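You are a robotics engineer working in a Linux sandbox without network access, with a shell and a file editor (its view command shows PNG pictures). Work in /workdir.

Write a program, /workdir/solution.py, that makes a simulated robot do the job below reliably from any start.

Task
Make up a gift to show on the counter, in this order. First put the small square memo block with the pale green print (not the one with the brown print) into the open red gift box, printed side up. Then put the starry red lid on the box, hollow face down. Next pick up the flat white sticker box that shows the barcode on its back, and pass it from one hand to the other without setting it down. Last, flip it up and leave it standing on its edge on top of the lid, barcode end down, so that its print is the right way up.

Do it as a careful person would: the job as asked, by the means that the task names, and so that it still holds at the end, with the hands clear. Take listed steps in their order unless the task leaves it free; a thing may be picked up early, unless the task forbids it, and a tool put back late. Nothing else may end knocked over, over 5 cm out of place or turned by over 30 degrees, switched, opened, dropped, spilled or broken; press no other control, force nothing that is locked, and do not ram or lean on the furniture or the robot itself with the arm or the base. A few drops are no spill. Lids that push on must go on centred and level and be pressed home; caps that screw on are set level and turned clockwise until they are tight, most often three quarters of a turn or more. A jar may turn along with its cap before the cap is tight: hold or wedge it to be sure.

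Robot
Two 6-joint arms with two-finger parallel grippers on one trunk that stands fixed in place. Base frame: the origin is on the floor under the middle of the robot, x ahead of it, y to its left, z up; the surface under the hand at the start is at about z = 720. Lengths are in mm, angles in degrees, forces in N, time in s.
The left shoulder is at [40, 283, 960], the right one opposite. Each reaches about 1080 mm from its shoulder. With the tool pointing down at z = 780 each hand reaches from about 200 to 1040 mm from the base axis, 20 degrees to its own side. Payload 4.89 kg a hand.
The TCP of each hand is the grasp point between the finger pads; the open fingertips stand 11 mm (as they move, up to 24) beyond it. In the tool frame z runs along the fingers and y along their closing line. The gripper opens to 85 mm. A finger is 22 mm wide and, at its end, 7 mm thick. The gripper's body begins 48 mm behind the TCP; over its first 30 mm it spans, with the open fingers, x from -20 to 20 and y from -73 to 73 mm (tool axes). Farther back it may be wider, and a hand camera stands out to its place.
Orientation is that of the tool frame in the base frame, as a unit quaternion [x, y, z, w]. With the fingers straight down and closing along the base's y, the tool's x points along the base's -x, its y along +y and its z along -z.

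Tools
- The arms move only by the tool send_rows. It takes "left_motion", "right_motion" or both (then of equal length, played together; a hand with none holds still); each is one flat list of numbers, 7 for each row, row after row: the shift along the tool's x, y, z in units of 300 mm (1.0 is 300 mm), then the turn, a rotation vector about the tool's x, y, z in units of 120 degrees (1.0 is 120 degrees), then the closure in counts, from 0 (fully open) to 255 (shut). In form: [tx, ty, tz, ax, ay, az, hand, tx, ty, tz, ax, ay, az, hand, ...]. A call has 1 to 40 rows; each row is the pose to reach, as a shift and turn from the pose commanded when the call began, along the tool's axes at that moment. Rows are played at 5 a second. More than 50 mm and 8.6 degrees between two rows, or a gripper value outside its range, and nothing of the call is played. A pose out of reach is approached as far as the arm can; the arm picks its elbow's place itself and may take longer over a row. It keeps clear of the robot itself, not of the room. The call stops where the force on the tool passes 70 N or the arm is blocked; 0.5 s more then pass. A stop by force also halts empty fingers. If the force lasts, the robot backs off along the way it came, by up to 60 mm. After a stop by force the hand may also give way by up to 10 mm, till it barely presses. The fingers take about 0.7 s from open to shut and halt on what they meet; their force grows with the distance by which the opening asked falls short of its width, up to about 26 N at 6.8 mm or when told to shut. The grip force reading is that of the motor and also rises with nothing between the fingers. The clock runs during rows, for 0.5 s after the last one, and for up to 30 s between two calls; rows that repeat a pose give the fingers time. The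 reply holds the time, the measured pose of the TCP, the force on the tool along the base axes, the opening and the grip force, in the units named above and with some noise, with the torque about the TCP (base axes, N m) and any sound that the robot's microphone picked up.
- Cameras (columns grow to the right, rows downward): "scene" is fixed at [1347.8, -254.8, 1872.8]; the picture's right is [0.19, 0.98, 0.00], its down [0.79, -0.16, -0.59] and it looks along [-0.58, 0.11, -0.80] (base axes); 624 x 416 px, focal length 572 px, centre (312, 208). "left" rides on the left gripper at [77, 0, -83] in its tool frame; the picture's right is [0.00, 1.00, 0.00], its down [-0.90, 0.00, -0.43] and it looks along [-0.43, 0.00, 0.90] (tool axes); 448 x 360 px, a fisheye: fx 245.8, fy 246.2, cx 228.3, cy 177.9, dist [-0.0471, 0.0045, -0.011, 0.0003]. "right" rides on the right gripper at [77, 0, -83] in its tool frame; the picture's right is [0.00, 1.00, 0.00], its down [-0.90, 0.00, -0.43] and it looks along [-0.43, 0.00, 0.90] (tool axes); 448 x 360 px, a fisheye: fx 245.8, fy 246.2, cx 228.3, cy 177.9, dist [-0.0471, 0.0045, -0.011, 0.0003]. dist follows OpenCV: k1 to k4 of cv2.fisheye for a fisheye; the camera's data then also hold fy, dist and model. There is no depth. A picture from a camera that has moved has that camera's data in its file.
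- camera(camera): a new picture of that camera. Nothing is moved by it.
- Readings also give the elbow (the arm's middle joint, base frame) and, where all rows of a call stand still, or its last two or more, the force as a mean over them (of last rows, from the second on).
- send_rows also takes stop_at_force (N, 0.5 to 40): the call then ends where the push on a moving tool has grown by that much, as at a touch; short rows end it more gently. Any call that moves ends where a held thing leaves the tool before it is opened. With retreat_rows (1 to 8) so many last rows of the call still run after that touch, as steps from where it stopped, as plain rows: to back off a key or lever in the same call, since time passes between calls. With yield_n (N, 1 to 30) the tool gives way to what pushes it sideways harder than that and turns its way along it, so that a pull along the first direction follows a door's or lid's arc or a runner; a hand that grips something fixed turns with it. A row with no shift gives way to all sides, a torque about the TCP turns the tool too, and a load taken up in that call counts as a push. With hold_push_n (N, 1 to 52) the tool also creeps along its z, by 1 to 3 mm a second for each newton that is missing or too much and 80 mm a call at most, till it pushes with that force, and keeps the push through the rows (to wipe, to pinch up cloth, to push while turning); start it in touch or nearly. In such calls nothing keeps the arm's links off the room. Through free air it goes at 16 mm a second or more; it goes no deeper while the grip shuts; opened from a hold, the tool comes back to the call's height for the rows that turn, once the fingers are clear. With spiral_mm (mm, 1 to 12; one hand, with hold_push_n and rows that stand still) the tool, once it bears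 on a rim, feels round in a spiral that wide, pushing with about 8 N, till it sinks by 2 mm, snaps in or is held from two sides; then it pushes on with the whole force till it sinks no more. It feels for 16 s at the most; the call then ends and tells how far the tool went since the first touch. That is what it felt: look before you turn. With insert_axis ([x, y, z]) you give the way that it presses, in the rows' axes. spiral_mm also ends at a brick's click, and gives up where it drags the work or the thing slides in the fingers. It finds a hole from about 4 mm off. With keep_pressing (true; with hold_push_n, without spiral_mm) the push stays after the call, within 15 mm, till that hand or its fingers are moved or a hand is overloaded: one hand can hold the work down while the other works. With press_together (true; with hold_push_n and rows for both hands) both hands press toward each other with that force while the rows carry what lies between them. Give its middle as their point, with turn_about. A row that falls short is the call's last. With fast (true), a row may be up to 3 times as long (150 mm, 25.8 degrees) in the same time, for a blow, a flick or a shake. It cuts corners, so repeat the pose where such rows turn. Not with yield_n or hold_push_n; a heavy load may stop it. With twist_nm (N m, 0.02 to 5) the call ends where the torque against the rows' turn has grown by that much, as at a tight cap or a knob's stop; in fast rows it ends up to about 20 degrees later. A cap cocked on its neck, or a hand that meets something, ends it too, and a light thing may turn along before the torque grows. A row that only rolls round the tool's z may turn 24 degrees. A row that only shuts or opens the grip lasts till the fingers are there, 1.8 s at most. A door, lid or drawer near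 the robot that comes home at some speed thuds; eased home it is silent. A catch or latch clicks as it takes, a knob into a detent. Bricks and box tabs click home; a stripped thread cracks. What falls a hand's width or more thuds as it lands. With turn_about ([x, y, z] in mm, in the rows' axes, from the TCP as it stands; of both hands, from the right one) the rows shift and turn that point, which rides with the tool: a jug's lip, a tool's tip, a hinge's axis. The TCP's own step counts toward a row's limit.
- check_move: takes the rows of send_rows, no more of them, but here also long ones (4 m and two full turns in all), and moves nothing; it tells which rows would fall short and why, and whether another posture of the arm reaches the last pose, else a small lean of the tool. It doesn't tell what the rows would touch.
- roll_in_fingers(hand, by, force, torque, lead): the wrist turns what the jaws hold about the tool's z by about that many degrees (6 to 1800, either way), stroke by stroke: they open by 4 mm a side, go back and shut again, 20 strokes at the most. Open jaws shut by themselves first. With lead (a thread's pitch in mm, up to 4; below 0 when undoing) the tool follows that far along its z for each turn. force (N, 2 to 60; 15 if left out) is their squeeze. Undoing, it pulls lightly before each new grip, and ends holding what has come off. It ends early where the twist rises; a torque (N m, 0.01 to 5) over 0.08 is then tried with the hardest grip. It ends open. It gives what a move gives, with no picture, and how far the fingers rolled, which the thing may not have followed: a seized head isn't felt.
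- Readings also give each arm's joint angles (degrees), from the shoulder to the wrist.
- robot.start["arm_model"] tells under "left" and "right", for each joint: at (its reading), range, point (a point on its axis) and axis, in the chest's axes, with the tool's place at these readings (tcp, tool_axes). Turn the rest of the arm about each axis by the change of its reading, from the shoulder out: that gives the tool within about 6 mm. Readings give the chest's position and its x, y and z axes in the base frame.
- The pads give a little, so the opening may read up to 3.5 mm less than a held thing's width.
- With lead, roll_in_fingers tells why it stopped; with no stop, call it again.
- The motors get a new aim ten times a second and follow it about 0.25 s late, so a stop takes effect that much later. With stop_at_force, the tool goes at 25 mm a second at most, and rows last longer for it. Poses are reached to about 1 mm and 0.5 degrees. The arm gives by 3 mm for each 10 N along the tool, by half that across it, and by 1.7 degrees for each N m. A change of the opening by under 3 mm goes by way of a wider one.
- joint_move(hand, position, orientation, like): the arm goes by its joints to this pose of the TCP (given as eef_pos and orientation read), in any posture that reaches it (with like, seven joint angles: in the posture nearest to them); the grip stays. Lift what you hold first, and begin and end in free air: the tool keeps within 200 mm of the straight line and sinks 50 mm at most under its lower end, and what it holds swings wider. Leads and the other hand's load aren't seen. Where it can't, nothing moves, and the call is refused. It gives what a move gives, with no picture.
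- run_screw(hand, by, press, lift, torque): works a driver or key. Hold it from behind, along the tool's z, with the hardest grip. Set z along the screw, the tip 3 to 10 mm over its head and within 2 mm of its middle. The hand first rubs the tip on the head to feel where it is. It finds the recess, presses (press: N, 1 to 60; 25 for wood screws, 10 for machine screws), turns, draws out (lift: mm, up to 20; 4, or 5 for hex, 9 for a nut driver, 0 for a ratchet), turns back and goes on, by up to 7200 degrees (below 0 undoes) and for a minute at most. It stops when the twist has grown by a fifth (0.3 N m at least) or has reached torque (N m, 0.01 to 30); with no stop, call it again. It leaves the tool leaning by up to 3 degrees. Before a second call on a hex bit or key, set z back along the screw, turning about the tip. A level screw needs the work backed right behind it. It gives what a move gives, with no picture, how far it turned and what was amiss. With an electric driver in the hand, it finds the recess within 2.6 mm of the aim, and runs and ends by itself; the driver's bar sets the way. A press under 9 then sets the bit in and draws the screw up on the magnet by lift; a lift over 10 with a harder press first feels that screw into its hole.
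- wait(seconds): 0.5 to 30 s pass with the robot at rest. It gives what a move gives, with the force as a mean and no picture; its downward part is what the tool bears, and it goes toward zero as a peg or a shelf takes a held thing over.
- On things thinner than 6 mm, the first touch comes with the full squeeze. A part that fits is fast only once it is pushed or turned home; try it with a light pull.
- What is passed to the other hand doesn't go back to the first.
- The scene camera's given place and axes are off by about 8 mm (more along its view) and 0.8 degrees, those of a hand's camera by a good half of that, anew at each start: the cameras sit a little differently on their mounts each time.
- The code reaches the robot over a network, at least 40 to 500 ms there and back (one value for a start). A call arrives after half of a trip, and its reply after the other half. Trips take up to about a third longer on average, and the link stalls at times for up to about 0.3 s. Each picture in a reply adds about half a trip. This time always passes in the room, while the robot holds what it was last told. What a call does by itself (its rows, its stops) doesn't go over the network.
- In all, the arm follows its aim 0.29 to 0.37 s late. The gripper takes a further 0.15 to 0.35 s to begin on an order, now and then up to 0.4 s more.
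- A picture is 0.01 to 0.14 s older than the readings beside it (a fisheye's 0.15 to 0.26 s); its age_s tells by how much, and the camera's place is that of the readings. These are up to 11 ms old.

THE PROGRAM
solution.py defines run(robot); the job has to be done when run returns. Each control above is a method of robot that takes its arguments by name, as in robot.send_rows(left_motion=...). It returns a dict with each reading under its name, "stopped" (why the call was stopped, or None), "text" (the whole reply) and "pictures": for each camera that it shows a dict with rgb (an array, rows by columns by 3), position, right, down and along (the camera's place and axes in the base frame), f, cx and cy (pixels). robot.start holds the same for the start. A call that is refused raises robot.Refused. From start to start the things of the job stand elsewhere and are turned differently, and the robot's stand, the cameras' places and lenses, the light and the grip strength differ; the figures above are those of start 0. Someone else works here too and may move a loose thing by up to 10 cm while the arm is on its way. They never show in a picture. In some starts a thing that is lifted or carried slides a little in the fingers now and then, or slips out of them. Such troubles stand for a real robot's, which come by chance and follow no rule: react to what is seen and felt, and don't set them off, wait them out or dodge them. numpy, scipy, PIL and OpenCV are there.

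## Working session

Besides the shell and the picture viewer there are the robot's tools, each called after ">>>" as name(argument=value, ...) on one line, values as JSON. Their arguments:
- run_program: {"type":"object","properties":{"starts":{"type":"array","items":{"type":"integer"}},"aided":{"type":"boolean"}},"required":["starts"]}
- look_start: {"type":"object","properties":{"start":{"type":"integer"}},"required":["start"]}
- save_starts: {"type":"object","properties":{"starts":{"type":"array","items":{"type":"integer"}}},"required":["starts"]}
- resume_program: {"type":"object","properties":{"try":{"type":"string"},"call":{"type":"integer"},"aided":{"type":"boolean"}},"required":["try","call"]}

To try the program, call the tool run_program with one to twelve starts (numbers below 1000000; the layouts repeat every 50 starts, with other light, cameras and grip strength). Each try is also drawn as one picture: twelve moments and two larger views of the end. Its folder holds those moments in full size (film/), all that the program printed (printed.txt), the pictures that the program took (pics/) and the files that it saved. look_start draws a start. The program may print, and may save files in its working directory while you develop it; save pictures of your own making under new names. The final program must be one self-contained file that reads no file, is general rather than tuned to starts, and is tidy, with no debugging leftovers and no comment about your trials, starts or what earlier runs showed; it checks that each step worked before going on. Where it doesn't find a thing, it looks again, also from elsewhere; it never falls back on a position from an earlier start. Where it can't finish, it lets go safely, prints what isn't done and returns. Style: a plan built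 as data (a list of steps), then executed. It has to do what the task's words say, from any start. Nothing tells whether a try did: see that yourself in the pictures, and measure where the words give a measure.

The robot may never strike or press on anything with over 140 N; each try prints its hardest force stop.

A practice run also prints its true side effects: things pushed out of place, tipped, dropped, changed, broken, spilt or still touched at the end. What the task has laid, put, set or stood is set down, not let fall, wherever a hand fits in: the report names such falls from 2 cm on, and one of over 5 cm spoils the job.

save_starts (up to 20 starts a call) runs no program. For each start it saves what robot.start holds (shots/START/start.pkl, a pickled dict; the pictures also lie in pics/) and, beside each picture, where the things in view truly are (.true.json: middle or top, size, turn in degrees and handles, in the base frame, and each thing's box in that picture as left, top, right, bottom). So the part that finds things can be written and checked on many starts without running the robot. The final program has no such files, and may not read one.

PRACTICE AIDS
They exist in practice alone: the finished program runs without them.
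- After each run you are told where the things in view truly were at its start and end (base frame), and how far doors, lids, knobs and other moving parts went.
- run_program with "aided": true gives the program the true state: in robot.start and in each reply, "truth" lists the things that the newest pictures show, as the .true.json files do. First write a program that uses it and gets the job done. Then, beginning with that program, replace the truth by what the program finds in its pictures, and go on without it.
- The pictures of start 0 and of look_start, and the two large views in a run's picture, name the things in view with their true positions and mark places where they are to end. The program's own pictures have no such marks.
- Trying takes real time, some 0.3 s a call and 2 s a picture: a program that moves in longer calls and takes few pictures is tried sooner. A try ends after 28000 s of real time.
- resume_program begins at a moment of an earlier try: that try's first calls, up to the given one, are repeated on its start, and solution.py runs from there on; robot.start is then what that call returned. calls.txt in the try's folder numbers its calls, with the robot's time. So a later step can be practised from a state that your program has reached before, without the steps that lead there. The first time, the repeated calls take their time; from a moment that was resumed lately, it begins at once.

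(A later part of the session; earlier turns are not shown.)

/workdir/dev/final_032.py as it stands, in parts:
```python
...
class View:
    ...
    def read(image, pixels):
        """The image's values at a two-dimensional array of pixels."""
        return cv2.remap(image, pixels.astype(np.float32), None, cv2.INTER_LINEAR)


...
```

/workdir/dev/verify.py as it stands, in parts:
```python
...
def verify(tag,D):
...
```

View /workdir/dev/t8487.png

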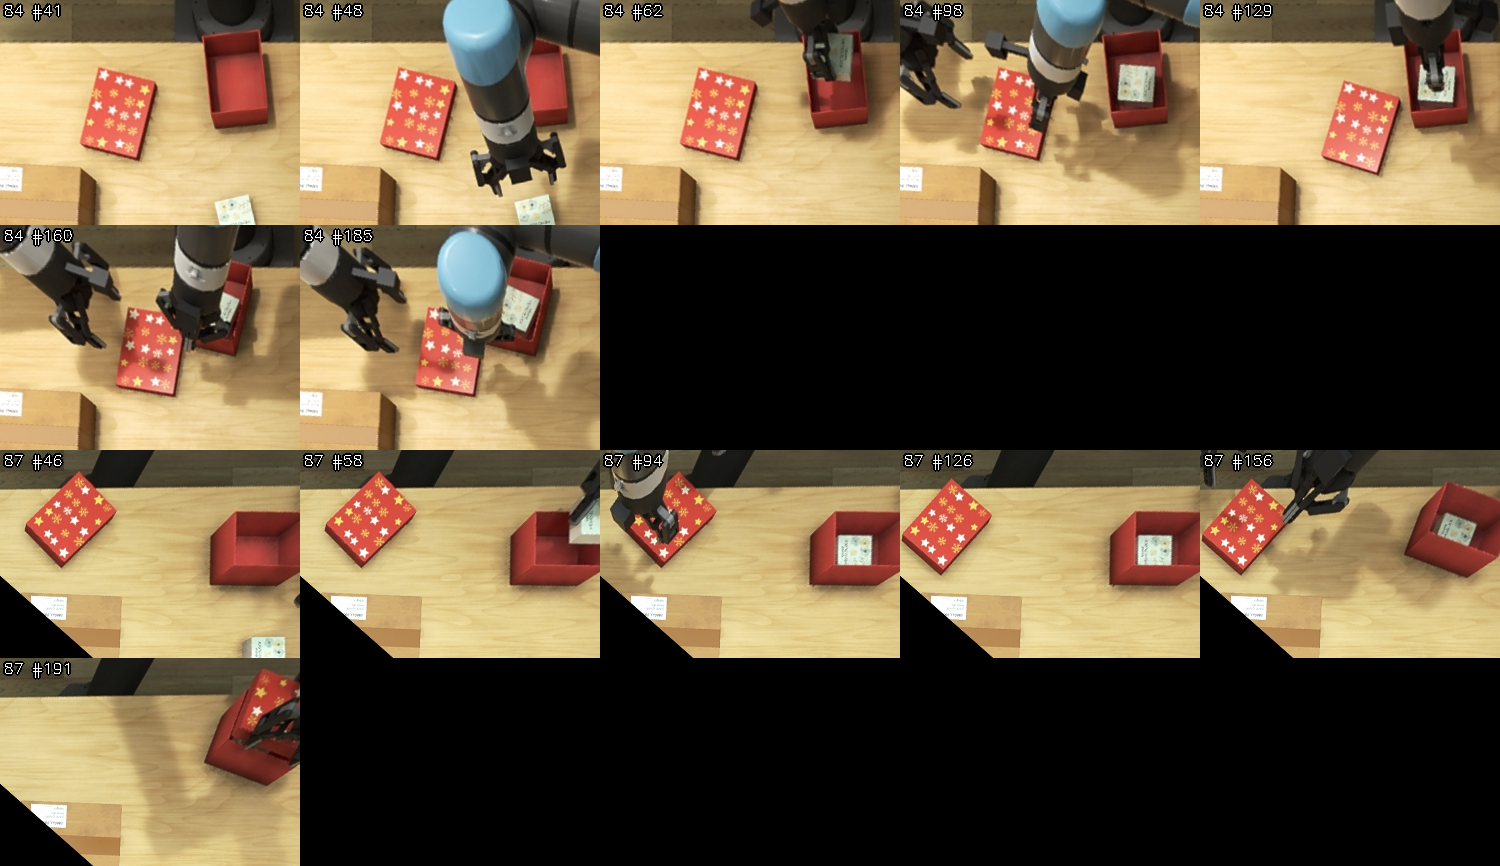

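>>> run_program(starts=[200,303,405,507,609,711,814,917,1020,1123,1226,1329])

```text
start 200: the program ran to its end; ended at 400 s after 235 calls; force stops 0; side effects: none; picture: runs/033_start200/film.png
truly, at the start (base frame, mm): memo block middle [860.0, 27.0, 731.0], turned 90.0 degrees; red gift box top [753.0, 30.0, 721.0], turned 93.0 degrees; gift box lid middle [637.0, -379.0, 730.0], turned -119.0 degrees; red gift box middle [753.0, 30.0, 750.0], turned 93.0 degrees; winter sticker box middle [641.0, 230.0, 729.0], turned -90.0 degrees; shopping basket right handle middle [731.0, 503.0, 954.0], turned to 90.0 degrees (shut 90.0, open -12.0); spray bottle trigger middle [928.0, 375.0, 945.0], turned to -0.0 degrees (shut 0.0, open 20.0); parcel middle [910.0, -370.0, 755.0], turned -93.0 degrees; sponge middle [855.0, 370.0, 736.0]; spray bottle middle [965.0, 375.0, 855.0], turned 0.0 degrees; marker pen middle [882.0, -525.0, 729.0], turned -15.0 degrees
truly, at the end (base frame, mm): gift box lid middle [752.0, 31.0, 772.0], turned -87.0 degrees; red gift box middle [753.0, 30.0, 750.0], turned 93.0 degrees; winter sticker box middle [756.0, 32.0, 856.0], turned -87.0 degrees; shopping basket right handle middle [731.0, 503.0, 954.0], turned to 90.0 degrees (shut 90.0, open -12.0); shopping basket middle [730.0, 665.0, 835.0], turned -90.0 degrees
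truly, parts that move: shopping basket right handle turns from 90 (shut) to -12 (open) degrees: 90 at the start, 90 to 90 on the way, 90 at the end; spray bottle trigger turns from 0 (shut) to 20 (open) degrees: -0 at the start, -0 to -0 on the way, -0 at the end; shopping basket left handle turns from 90 (shut) to -12 (open) degrees: 90 at the start, 90 to 90 on the way, 90 at the end
put the memo block into the gift box: a hand met something on its way
The gift is made up.

start 303: the program ran to its end; ended at 423 s after 262 calls; force stops 0; side effects: none; picture: runs/033_start303/film.png
truly, at the start (base frame, mm): memo block middle [1000.0, 190.0, 731.0], turned 40.0 degrees; red gift box top [769.0, 86.0, 721.0], turned 160.0 degrees; gift box lid middle [908.0, -92.0, 730.0], turned 21.0 degrees; red gift box middle [769.0, 86.0, 750.0], turned 160.0 degrees; winter sticker box middle [691.0, 280.0, 729.0], turned -90.0 degrees; shopping basket right handle middle [781.0, 553.0, 954.0], turned to 90.0 degrees (shut 90.0, open -12.0); spray bottle trigger middle [978.0, 425.0, 945.0], turned to -0.0 degrees (shut 0.0, open 20.0); sponge middle [905.0, 420.0, 736.0]; parcel middle [960.0, -320.0, 755.0], turned -93.0 degrees; shopping basket middle [780.0, 715.0, 835.0], turned -90.0 degrees
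truly, at the end (base frame, mm): red gift box top [769.0, 86.0, 721.0], turned 160.0 degrees; gift box lid middle [768.0, 86.0, 772.0], turned -20.0 degrees; red gift box middle [769.0, 86.0, 750.0], turned 160.0 degrees; winter sticker box middle [768.0, 89.0, 856.0], turned -20.0 degrees; shopping basket right handle middle [781.0, 553.0, 954.0], turned to 90.0 degrees (shut 90.0, open -12.0)
truly, parts that move: shopping basket right handle turns from 90 (shut) to -12 (open) degrees: 90 at the start, 90 to 90 on the way, 90 at the end; spray bottle trigger turns from 0 (shut) to 20 (open) degrees: -0 at the start, -0 to -0 on the way, -0 at the end; shopping basket left handle turns from 90 (shut) to -12 (open) degrees: 90 at the start, 90 to 90 on the way, 90 at the end
put the memo block into the gift box: the left hand missed the memo block
The gift is made up.

start 405: the program ran to its end; ended at 342 s after 220 calls; force stops 0; side effects: none; picture: runs/033_start405/film.png
truly, at the start (base frame, mm): memo block middle [920.0, -58.0, 731.0], turned -110.0 degrees; red gift box top [702.0, -63.0, 721.0], turned -87.0 degrees; gift box lid middle [718.0, -303.0, 730.0], turned -30.0 degrees; red gift box middle [702.0, -63.0, 750.0], turned -87.0 degrees; winter sticker box middle [691.0, 230.0, 729.0], turned -90.0 degrees; parcel middle [960.0, -370.0, 755.0], turned -93.0 degrees; shopping basket right handle middle [781.0, 503.0, 954.0], turned to 90.0 degrees (shut 90.0, open -12.0); marker pen middle [932.0, -525.0, 729.0], turned -15.0 degrees; sponge middle [905.0, 370.0, 736.0]
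truly, at the end (base frame, mm): gift box lid middle [702.0, -63.0, 772.0], turned -87.0 degrees; red gift box middle [703.0, -62.0, 750.0], turned -87.0 degrees; winter sticker box middle [705.0, -64.0, 856.0], turned -87.0 degrees; shopping basket right handle middle [781.0, 503.0, 954.0], turned to 90.0 degrees (shut 90.0, open -12.0)
truly, parts that move: shopping basket right handle turns from 90 (shut) to -12 (open) degrees: 90 at the start, 90 to 90 on the way, 90 at the end; spray bottle trigger turns from 0 (shut) to 20 (open) degrees: -0 at the start, -0 to -0 on the way, -0 at the end; shopping basket left handle turns from 90 (shut) to -12 (open) degrees: 90 at the start, 90 to 90 on the way, 90 at the end
The gift is made up.

start 507: the program ran to its end; ended at 423 s after 223 calls; force stops 0; side effects: none; picture: runs/033_start507/film.png
truly, at the start (base frame, mm): memo block middle [753.0, -131.0, 731.0], turned -134.0 degrees; red gift box top [610.0, -47.0, 721.0], turned 92.0 degrees; gift box lid middle [722.0, -342.0, 730.0], turned -168.0 degrees; red gift box middle [610.0, -47.0, 750.0], turned 92.0 degrees; winter sticker box middle [641.0, 230.0, 729.0], turned -90.0 degrees; spray bottle trigger middle [928.0, 375.0, 945.0], turned to -0.0 degrees (shut 0.0, open 20.0); shopping basket right handle middle [731.0, 503.0, 954.0], turned to 90.0 degrees (shut 90.0, open -12.0); parcel middle [910.0, -370.0, 755.0], turned -93.0 degrees; sponge middle [855.0, 370.0, 736.0]; marker pen middle [882.0, -525.0, 729.0], turned -15.0 degrees; spray bottle middle [965.0, 375.0, 855.0], turned 0.0 degrees
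truly, at the end (base frame, mm): gift box lid middle [609.0, -44.0, 772.0], turned 92.0 degrees; red gift box middle [610.0, -45.0, 750.0], turned 92.0 degrees; winter sticker box middle [613.0, -42.0, 856.0], turned -88.0 degrees; shopping basket right handle middle [731.0, 503.0, 954.0], turned to 90.0 degrees (shut 90.0, open -12.0); shopping basket middle [730.0, 665.0, 835.0], turned -90.0 degrees
truly, parts that move: spray bottle trigger turns from 0 (shut) to 20 (open) degrees: -0 at the start, -0 to -0 on the way, -0 at the end; shopping basket right handle turns from 90 (shut) to -12 (open) degrees: 90 at the start, 90 to 90 on the way, 90 at the end; shopping basket left handle turns from 90 (shut) to -12 (open) degrees: 90 at the start, 90 to 90 on the way, 90 at the end
The gift is made up.

start 609: the program ran to its end; ended at 464 s after 278 calls; force stops 0; side effects: none; picture: runs/033_start609/film.png
truly, at the start (base frame, mm): memo block middle [808.0, -151.0, 731.0], turned 40.0 degrees; red gift box top [631.0, 47.0, 721.0], turned -168.0 degrees; gift box lid middle [662.0, -450.0, 730.0], turned 172.0 degrees; red gift box middle [631.0, 47.0, 750.0], turned -168.0 degrees; winter sticker box middle [641.0, 230.0, 729.0], turned -90.0 degrees; parcel middle [910.0, -370.0, 755.0], turned -93.0 degrees; marker pen middle [882.0, -525.0, 729.0], turned -15.0 degrees; shopping basket right handle middle [731.0, 503.0, 954.0], turned to 90.0 degrees (shut 90.0, open -12.0); pen pot middle [1000.0, -528.0, 769.0], turned -90.0 degrees
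truly, at the end (base frame, mm): gift box lid middle [657.0, 20.0, 772.0], turned 172.0 degrees; red gift box middle [658.0, 19.0, 750.0], turned 172.0 degrees; winter sticker box middle [657.0, 21.0, 856.0], turned -8.0 degrees; shopping basket right handle middle [731.0, 503.0, 954.0], turned to 90.0 degrees (shut 90.0, open -12.0); shopping basket middle [730.0, 665.0, 835.0], turned -90.0 degrees
truly, parts that move: shopping basket right handle turns from 90 (shut) to -12 (open) degrees: 90 at the start, 90 to 90 on the way, 90 at the end; spray bottle trigger turns from 0 (shut) to 20 (open) degrees: -0 at the start, -0 to -0 on the way, -0 at the end; shopping basket left handle turns from 90 (shut) to -12 (open) degrees: 90 at the start, 90 to 90 on the way, 90 at the end; embossing lever turns from -30 (shut) to 0 (open) degrees: -30 at the start, -30 to -30 on the way, -30 at the end; till zero key slides from 0 (shut) to 2 (open) mm: -0 at the start, -0 to -0 on the way, -0 at the end
put the lid on the gift box: a hand met something on its way
The gift is made up.

start 711: the program ran to its end; ended at 424 s after 217 calls; force stops 0; side effects: none; picture: runs/033_start711/film.png
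truly, at the start (base frame, mm): memo block middle [814.0, -154.0, 731.0], turned -38.0 degrees; red gift box top [669.0, -97.0, 721.0], turned -64.0 degrees; gift box lid middle [650.0, -420.0, 730.0], turned -90.0 degrees; red gift box middle [669.0, -97.0, 750.0], turned -64.0 degrees; winter sticker box middle [591.0, 180.0, 729.0], turned -90.0 degrees; shopping basket right handle middle [681.0, 453.0, 954.0], turned to 90.0 degrees (shut 90.0, open -12.0); sponge middle [805.0, 320.0, 736.0]; spray bottle middle [915.0, 325.0, 855.0], turned 0.0 degrees; parcel middle [860.0, -420.0, 755.0], turned -93.0 degrees; stamp card middle [1015.0, 205.0, 720.0], turned -90.0 degrees; gift card middle [1015.0, 300.0, 720.0], turned -90.0 degrees; marker pen middle [832.0, -575.0, 729.0], turned -15.0 degrees; rubber stamp middle [1050.0, 115.0, 752.0], turned -75.0 degrees; shopping basket middle [680.0, 615.0, 835.0], turned -90.0 degrees; stamp card middle [1078.0, 205.0, 720.0], turned -90.0 degrees; bagged sticker set middle [1045.0, 395.0, 723.0], turned -90.0 degrees
truly, at the end (base frame, mm): gift box lid middle [669.0, -97.0, 772.0], turned -64.0 degrees; red gift box middle [669.0, -97.0, 750.0], turned -64.0 degrees; winter sticker box middle [671.0, -96.0, 856.0], turned -64.0 degrees; shopping basket right handle middle [681.0, 453.0, 954.0], turned to 90.0 degrees (shut 90.0, open -12.0); shopping basket middle [680.0, 615.0, 835.0], turned -90.0 degrees; shopping basket left handle middle [681.0, 777.0, 954.0], turned to 90.0 degrees (shut 90.0, open -12.0)
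truly, parts that move: shopping basket right handle turns from 90 (shut) to -12 (open) degrees: 90 at the start, 90 to 90 on the way, 90 at the end; spray bottle trigger turns from 0 (shut) to 20 (open) degrees: -0 at the start, -0 to -0 on the way, -0 at the end; shopping basket left handle turns from 90 (shut) to -12 (open) degrees: 90 at the start, 90 to 90 on the way, 90 at the end
The gift is made up.

start 814: the program ran to its end; ended at 392 s after 237 calls; force stops 0; side effects: none; picture: runs/033_start814/film.png
truly, at the start (base frame, mm): memo block middle [1027.0, -214.0, 731.0], turned -73.0 degrees; red gift box top [924.0, -12.0, 721.0], turned -22.0 degrees; gift box lid middle [738.0, -145.0, 730.0], turned -94.0 degrees; red gift box middle [924.0, -12.0, 750.0], turned -22.0 degrees; winter sticker box middle [691.0, 180.0, 729.0], turned -90.0 degrees; shopping basket right handle middle [781.0, 453.0, 954.0], turned to 90.0 degrees (shut 90.0, open -12.0); parcel middle [960.0, -420.0, 755.0], turned -93.0 degrees; sponge middle [905.0, 320.0, 736.0]; spray bottle trigger middle [978.0, 325.0, 945.0], turned to -0.0 degrees (shut 0.0, open 20.0)
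truly, at the end (base frame, mm): gift box lid middle [922.0, -12.0, 772.0], turned 158.0 degrees; red gift box middle [923.0, -12.0, 750.0], turned -23.0 degrees; winter sticker box middle [924.0, -10.0, 856.0], turned -23.0 degrees; shopping basket right handle middle [781.0, 453.0, 954.0], turned to 90.0 degrees (shut 90.0, open -12.0)
truly, parts that move: shopping basket right handle turns from 90 (shut) to -12 (open) degrees: 90 at the start, 90 to 90 on the way, 90 at the end; spray bottle trigger turns from 0 (shut) to 20 (open) degrees: -0 at the start, -0 to -0 on the way, -0 at the end; shopping basket left handle turns from 90 (shut) to -12 (open) degrees: 90 at the start, 90 to 90 on the way, 90 at the end; sealer arm turns from -18 (shut) to 0 (open) degrees: -18 at the start, -18 to -18 on the way, -18 at the end; sealer time dial turns from -60 (shut) to 60 (open) degrees: -60 at the start, -60 to -60 on the way, -60 at the end
put the memo block into the gift box: a hand met something on its way
The gift is made up.

start 917: the program ran to its end; ended at 484 s after 275 calls; force stops 0; side effects: none; picture: runs/033_start917/film.png
truly, at the start (base frame, mm): memo block middle [951.0, -22.0, 731.0], turned -176.0 degrees; red gift box top [743.0, -39.0, 721.0], turned -162.0 degrees; gift box lid middle [667.0, -227.0, 730.0], turned -19.0 degrees; red gift box middle [743.0, -39.0, 750.0], turned -162.0 degrees; winter sticker box middle [641.0, 230.0, 729.0], turned -90.0 degrees; shopping basket right handle middle [731.0, 503.0, 954.0], turned to 90.0 degrees (shut 90.0, open -12.0); spray bottle trigger middle [928.0, 375.0, 945.0], turned to -0.0 degrees (shut 0.0, open 20.0)
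truly, at the end (base frame, mm): gift box lid middle [743.0, -39.0, 772.0], turned 18.0 degrees; red gift box middle [744.0, -39.0, 750.0], turned -162.0 degrees; winter sticker box middle [742.0, -39.0, 856.0], turned 18.0 degrees; shopping basket right handle middle [731.0, 503.0, 954.0], turned to 90.0 degrees (shut 90.0, open -12.0); shopping basket middle [730.0, 665.0, 835.0], turned -90.0 degrees
truly, parts that move: shopping basket right handle turns from 90 (shut) to -12 (open) degrees: 90 at the start, 90 to 90 on the way, 90 at the end; spray bottle trigger turns from 0 (shut) to 20 (open) degrees: -0 at the start, -0 to -0 on the way, -0 at the end; shopping basket left handle turns from 90 (shut) to -12 (open) degrees: 90 at the start, 90 to 90 on the way, 90 at the end; sealer time dial turns from -60 (shut) to 60 (open) degrees: -60 at the start, -60 to -60 on the way, -60 at the end; sealer arm turns from -18 (shut) to 0 (open) degrees: -18 at the start, -18 to -18 on the way, -18 at the end
put the memo block into the gift box: stopped in row 9 (right hand): the held thing left the tool; the commanded pose is now the measured one
pick up the sticker box: the sticker box is not where it was
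The gift is made up.

start 1020: the program ran to its end; ended at 426 s after 243 calls; force stops 0; side effects: none; picture: runs/033_start1020/film.png
truly, at the start (base frame, mm): memo block middle [945.0, -31.0, 731.0], turned 164.0 degrees; red gift box top [861.0, 125.0, 721.0], turned 131.0 degrees; gift box lid middle [722.0, -269.0, 730.0], turned -55.0 degrees; red gift box middle [861.0, 125.0, 750.0], turned 131.0 degrees; winter sticker box middle [641.0, 230.0, 729.0], turned -90.0 degrees; shopping basket right handle middle [731.0, 503.0, 954.0], turned to 90.0 degrees (shut 90.0, open -12.0); spray bottle trigger middle [928.0, 375.0, 945.0], turned to -0.0 degrees (shut 0.0, open 20.0); parcel middle [910.0, -370.0, 755.0], turned -93.0 degrees; sponge middle [855.0, 370.0, 736.0]; spray bottle middle [965.0, 375.0, 855.0], turned 0.0 degrees; marker pen middle [882.0, -525.0, 729.0], turned -15.0 degrees; shopping basket middle [730.0, 665.0, 835.0], turned -90.0 degrees
truly, at the end (base frame, mm): red gift box top [823.0, 126.0, 721.0], turned 151.0 degrees; gift box lid middle [823.0, 126.0, 772.0], turned -29.0 degrees; red gift box middle [823.0, 126.0, 750.0], turned 151.0 degrees; winter sticker box middle [824.0, 128.0, 856.0], turned -29.0 degrees; shopping basket right handle middle [731.0, 503.0, 954.0], turned to 90.0 degrees (shut 90.0, open -12.0); shopping basket middle [730.0, 665.0, 835.0], turned -90.0 degrees
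truly, parts that move: shopping basket right handle turns from 90 (shut) to -12 (open) degrees: 90 at the start, 90 to 90 on the way, 90 at the end; spray bottle trigger turns from 0 (shut) to 20 (open) degrees: -0 at the start, -0 to -0 on the way, -0 at the end; shopping basket left handle turns from 90 (shut) to -12 (open) degrees: 90 at the start, 90 to 90 on the way, 90 at the end; sealer time dial turns from -60 (shut) to 60 (open) degrees: -60 at the start, -60 to -60 on the way, -60 at the end; sealer arm turns from -18 (shut) to 0 (open) degrees: -18 at the start, -18 to -18 on the way, -18 at the end; embossing lever turns from -30 (shut) to 0 (open) degrees: -30 at the start, -30 to -30 on the way, -30 at the end
The gift is made up.

start 1123: the program ran to its end; ended at 367 s after 219 calls; force stops 0; side effects: none; picture: runs/033_start1123/film.png
truly, at the start (base frame, mm): memo block middle [840.0, 14.0, 731.0], turned -142.0 degrees; red gift box top [679.0, 81.0, 721.0], turned 160.0 degrees; gift box lid middle [700.0, -231.0, 730.0], turned 19.0 degrees; red gift box middle [679.0, 81.0, 750.0], turned 160.0 degrees; winter sticker box middle [641.0, 280.0, 729.0], turned -90.0 degrees; parcel middle [910.0, -320.0, 755.0], turned -93.0 degrees; shopping basket right handle middle [731.0, 553.0, 954.0], turned to 90.0 degrees (shut 90.0, open -12.0); marker pen middle [882.0, -475.0, 729.0], turned -15.0 degrees; spray bottle trigger middle [928.0, 425.0, 945.0], turned to -0.0 degrees (shut 0.0, open 20.0); pen pot middle [1000.0, -478.0, 769.0], turned -90.0 degrees; empty tape core middle [1070.0, -350.0, 730.0], turned -90.0 degrees; sponge middle [855.0, 420.0, 736.0]
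truly, at the end (base frame, mm): gift box lid middle [679.0, 80.0, 772.0], turned -20.0 degrees; red gift box middle [679.0, 81.0, 750.0], turned 160.0 degrees; winter sticker box middle [679.0, 83.0, 856.0], turned -20.0 degrees; shopping basket right handle middle [731.0, 553.0, 954.0], turned to 90.0 degrees (shut 90.0, open -12.0)
truly, parts that move: shopping basket right handle turns from 90 (shut) to -12 (open) degrees: 90 at the start, 90 to 90 on the way, 90 at the end; spray bottle trigger turns from 0 (shut) to 20 (open) degrees: -0 at the start, -0 to -0 on the way, -0 at the end; shopping basket left handle turns from 90 (shut) to -12 (open) degrees: 90 at the start, 90 to 90 on the way, 90 at the end
The gift is made up.

start 1226: the program ran to its end; ended at 516 s after 304 calls; force stops 0; side effects: none; picture: runs/033_start1226/film.png
truly, at the start (base frame, mm): memo block middle [798.0, -249.0, 731.0], turned 15.0 degrees; red gift box top [821.0, 71.0, 721.0], turned 17.0 degrees; gift box lid middle [631.0, -498.0, 730.0], turned 143.0 degrees; red gift box middle [821.0, 71.0, 750.0], turned 17.0 degrees; winter sticker box middle [641.0, 180.0, 729.0], turned -90.0 degrees; shopping basket right handle middle [731.0, 453.0, 954.0], turned to 90.0 degrees (shut 90.0, open -12.0); parcel middle [910.0, -420.0, 755.0], turned -93.0 degrees; marker pen middle [882.0, -575.0, 729.0], turned -15.0 degrees
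truly, at the end (base frame, mm): gift box lid middle [819.0, 72.0, 772.0], turned -163.0 degrees; red gift box middle [821.0, 72.0, 750.0], turned 17.0 degrees; winter sticker box middle [818.0, 74.0, 856.0], turned 17.0 degrees; shopping basket right handle middle [731.0, 453.0, 954.0], turned to 90.0 degrees (shut 90.0, open -12.0); shopping basket middle [730.0, 615.0, 835.0], turned -90.0 degrees
truly, parts that move: shopping basket right handle turns from 90 (shut) to -12 (open) degrees: 90 at the start, 90 to 90 on the way, 90 at the end; spray bottle trigger turns from 0 (shut) to 20 (open) degrees: -0 at the start, -0 to -0 on the way, -0 at the end; shopping basket left handle turns from 90 (shut) to -12 (open) degrees: 90 at the start, 90 to 90 on the way, 90 at the end
put the lid on the gift box: a hand met something on its way
The gift is made up.

start 1329: the program ran to its end; ended at 417 s after 235 calls; force stops 0; side effects: none; picture: runs/033_start1329/film.png
truly, at the start (base frame, mm): memo block middle [1007.0, 133.0, 731.0], turned 0.0 degrees; red gift box top [824.0, 95.0, 721.0], turned 150.0 degrees; gift box lid middle [722.0, -157.0, 730.0], turned 169.0 degrees; red gift box middle [824.0, 95.0, 750.0], turned 150.0 degrees; winter sticker box middle [691.0, 280.0, 729.0], turned -90.0 degrees; shopping basket right handle middle [781.0, 553.0, 954.0], turned to 90.0 degrees (shut 90.0, open -12.0); spray bottle trigger middle [978.0, 425.0, 945.0], turned to -0.0 degrees (shut 0.0, open 20.0); sponge middle [905.0, 420.0, 736.0]; spray bottle middle [1015.0, 425.0, 855.0], turned 0.0 degrees; shopping basket middle [780.0, 715.0, 835.0], turned -90.0 degrees
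truly, at the end (base frame, mm): red gift box top [824.0, 95.0, 721.0], turned 150.0 degrees; gift box lid middle [822.0, 94.0, 772.0], turned 150.0 degrees; red gift box middle [824.0, 95.0, 750.0], turned 150.0 degrees; winter sticker box middle [825.0, 98.0, 856.0], turned -30.0 degrees; shopping basket right handle middle [781.0, 553.0, 954.0], turned to 90.0 degrees (shut 90.0, open -12.0)
truly, parts that move: shopping basket right handle turns from 90 (shut) to -12 (open) degrees: 90 at the start, 90 to 90 on the way, 90 at the end; spray bottle trigger turns from 0 (shut) to 20 (open) degrees: -0 at the start, -0 to -0 on the way, -0 at the end; shopping basket left handle turns from 90 (shut) to -12 (open) degrees: 90 at the start, 90 to 90 on the way, 90 at the end
The gift is made up.
```

```bash
cd /workdir; export OMP_NUM_THREADS=1 OPENBLAS_NUM_THREADS=1
python - <<'EOF'
exec(open('/workdir/dev/verify.py').read())
verify('033',{200:((753,30),(756,32),-87),303:((769,86),(768,89),-20),405:((702,-63),(705,-64),-87),507:((610,-47),(613,-42),-88),609:((631,47),(657,21),-8),711:((669,-97),(671,-96),-64),814:((924,-12),(924,-10),-23),917:((743,-39),(742,-39),18),1020:((861,125),(824,128),-29),1123:((679,81),(679,83),-20),1226:((821,71),(818,74),17),1329:((824,95),(825,98),-30)})
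for k in 'ab':
    f=f'/workdir/dev/check_033{k}.png';cv2.imwrite(f,cv2.resize(cv2.imread(f),None,fx=.75,fy=.75,interpolation=cv2.INTER_AREA))
EOF
```

```text
(no output)
```

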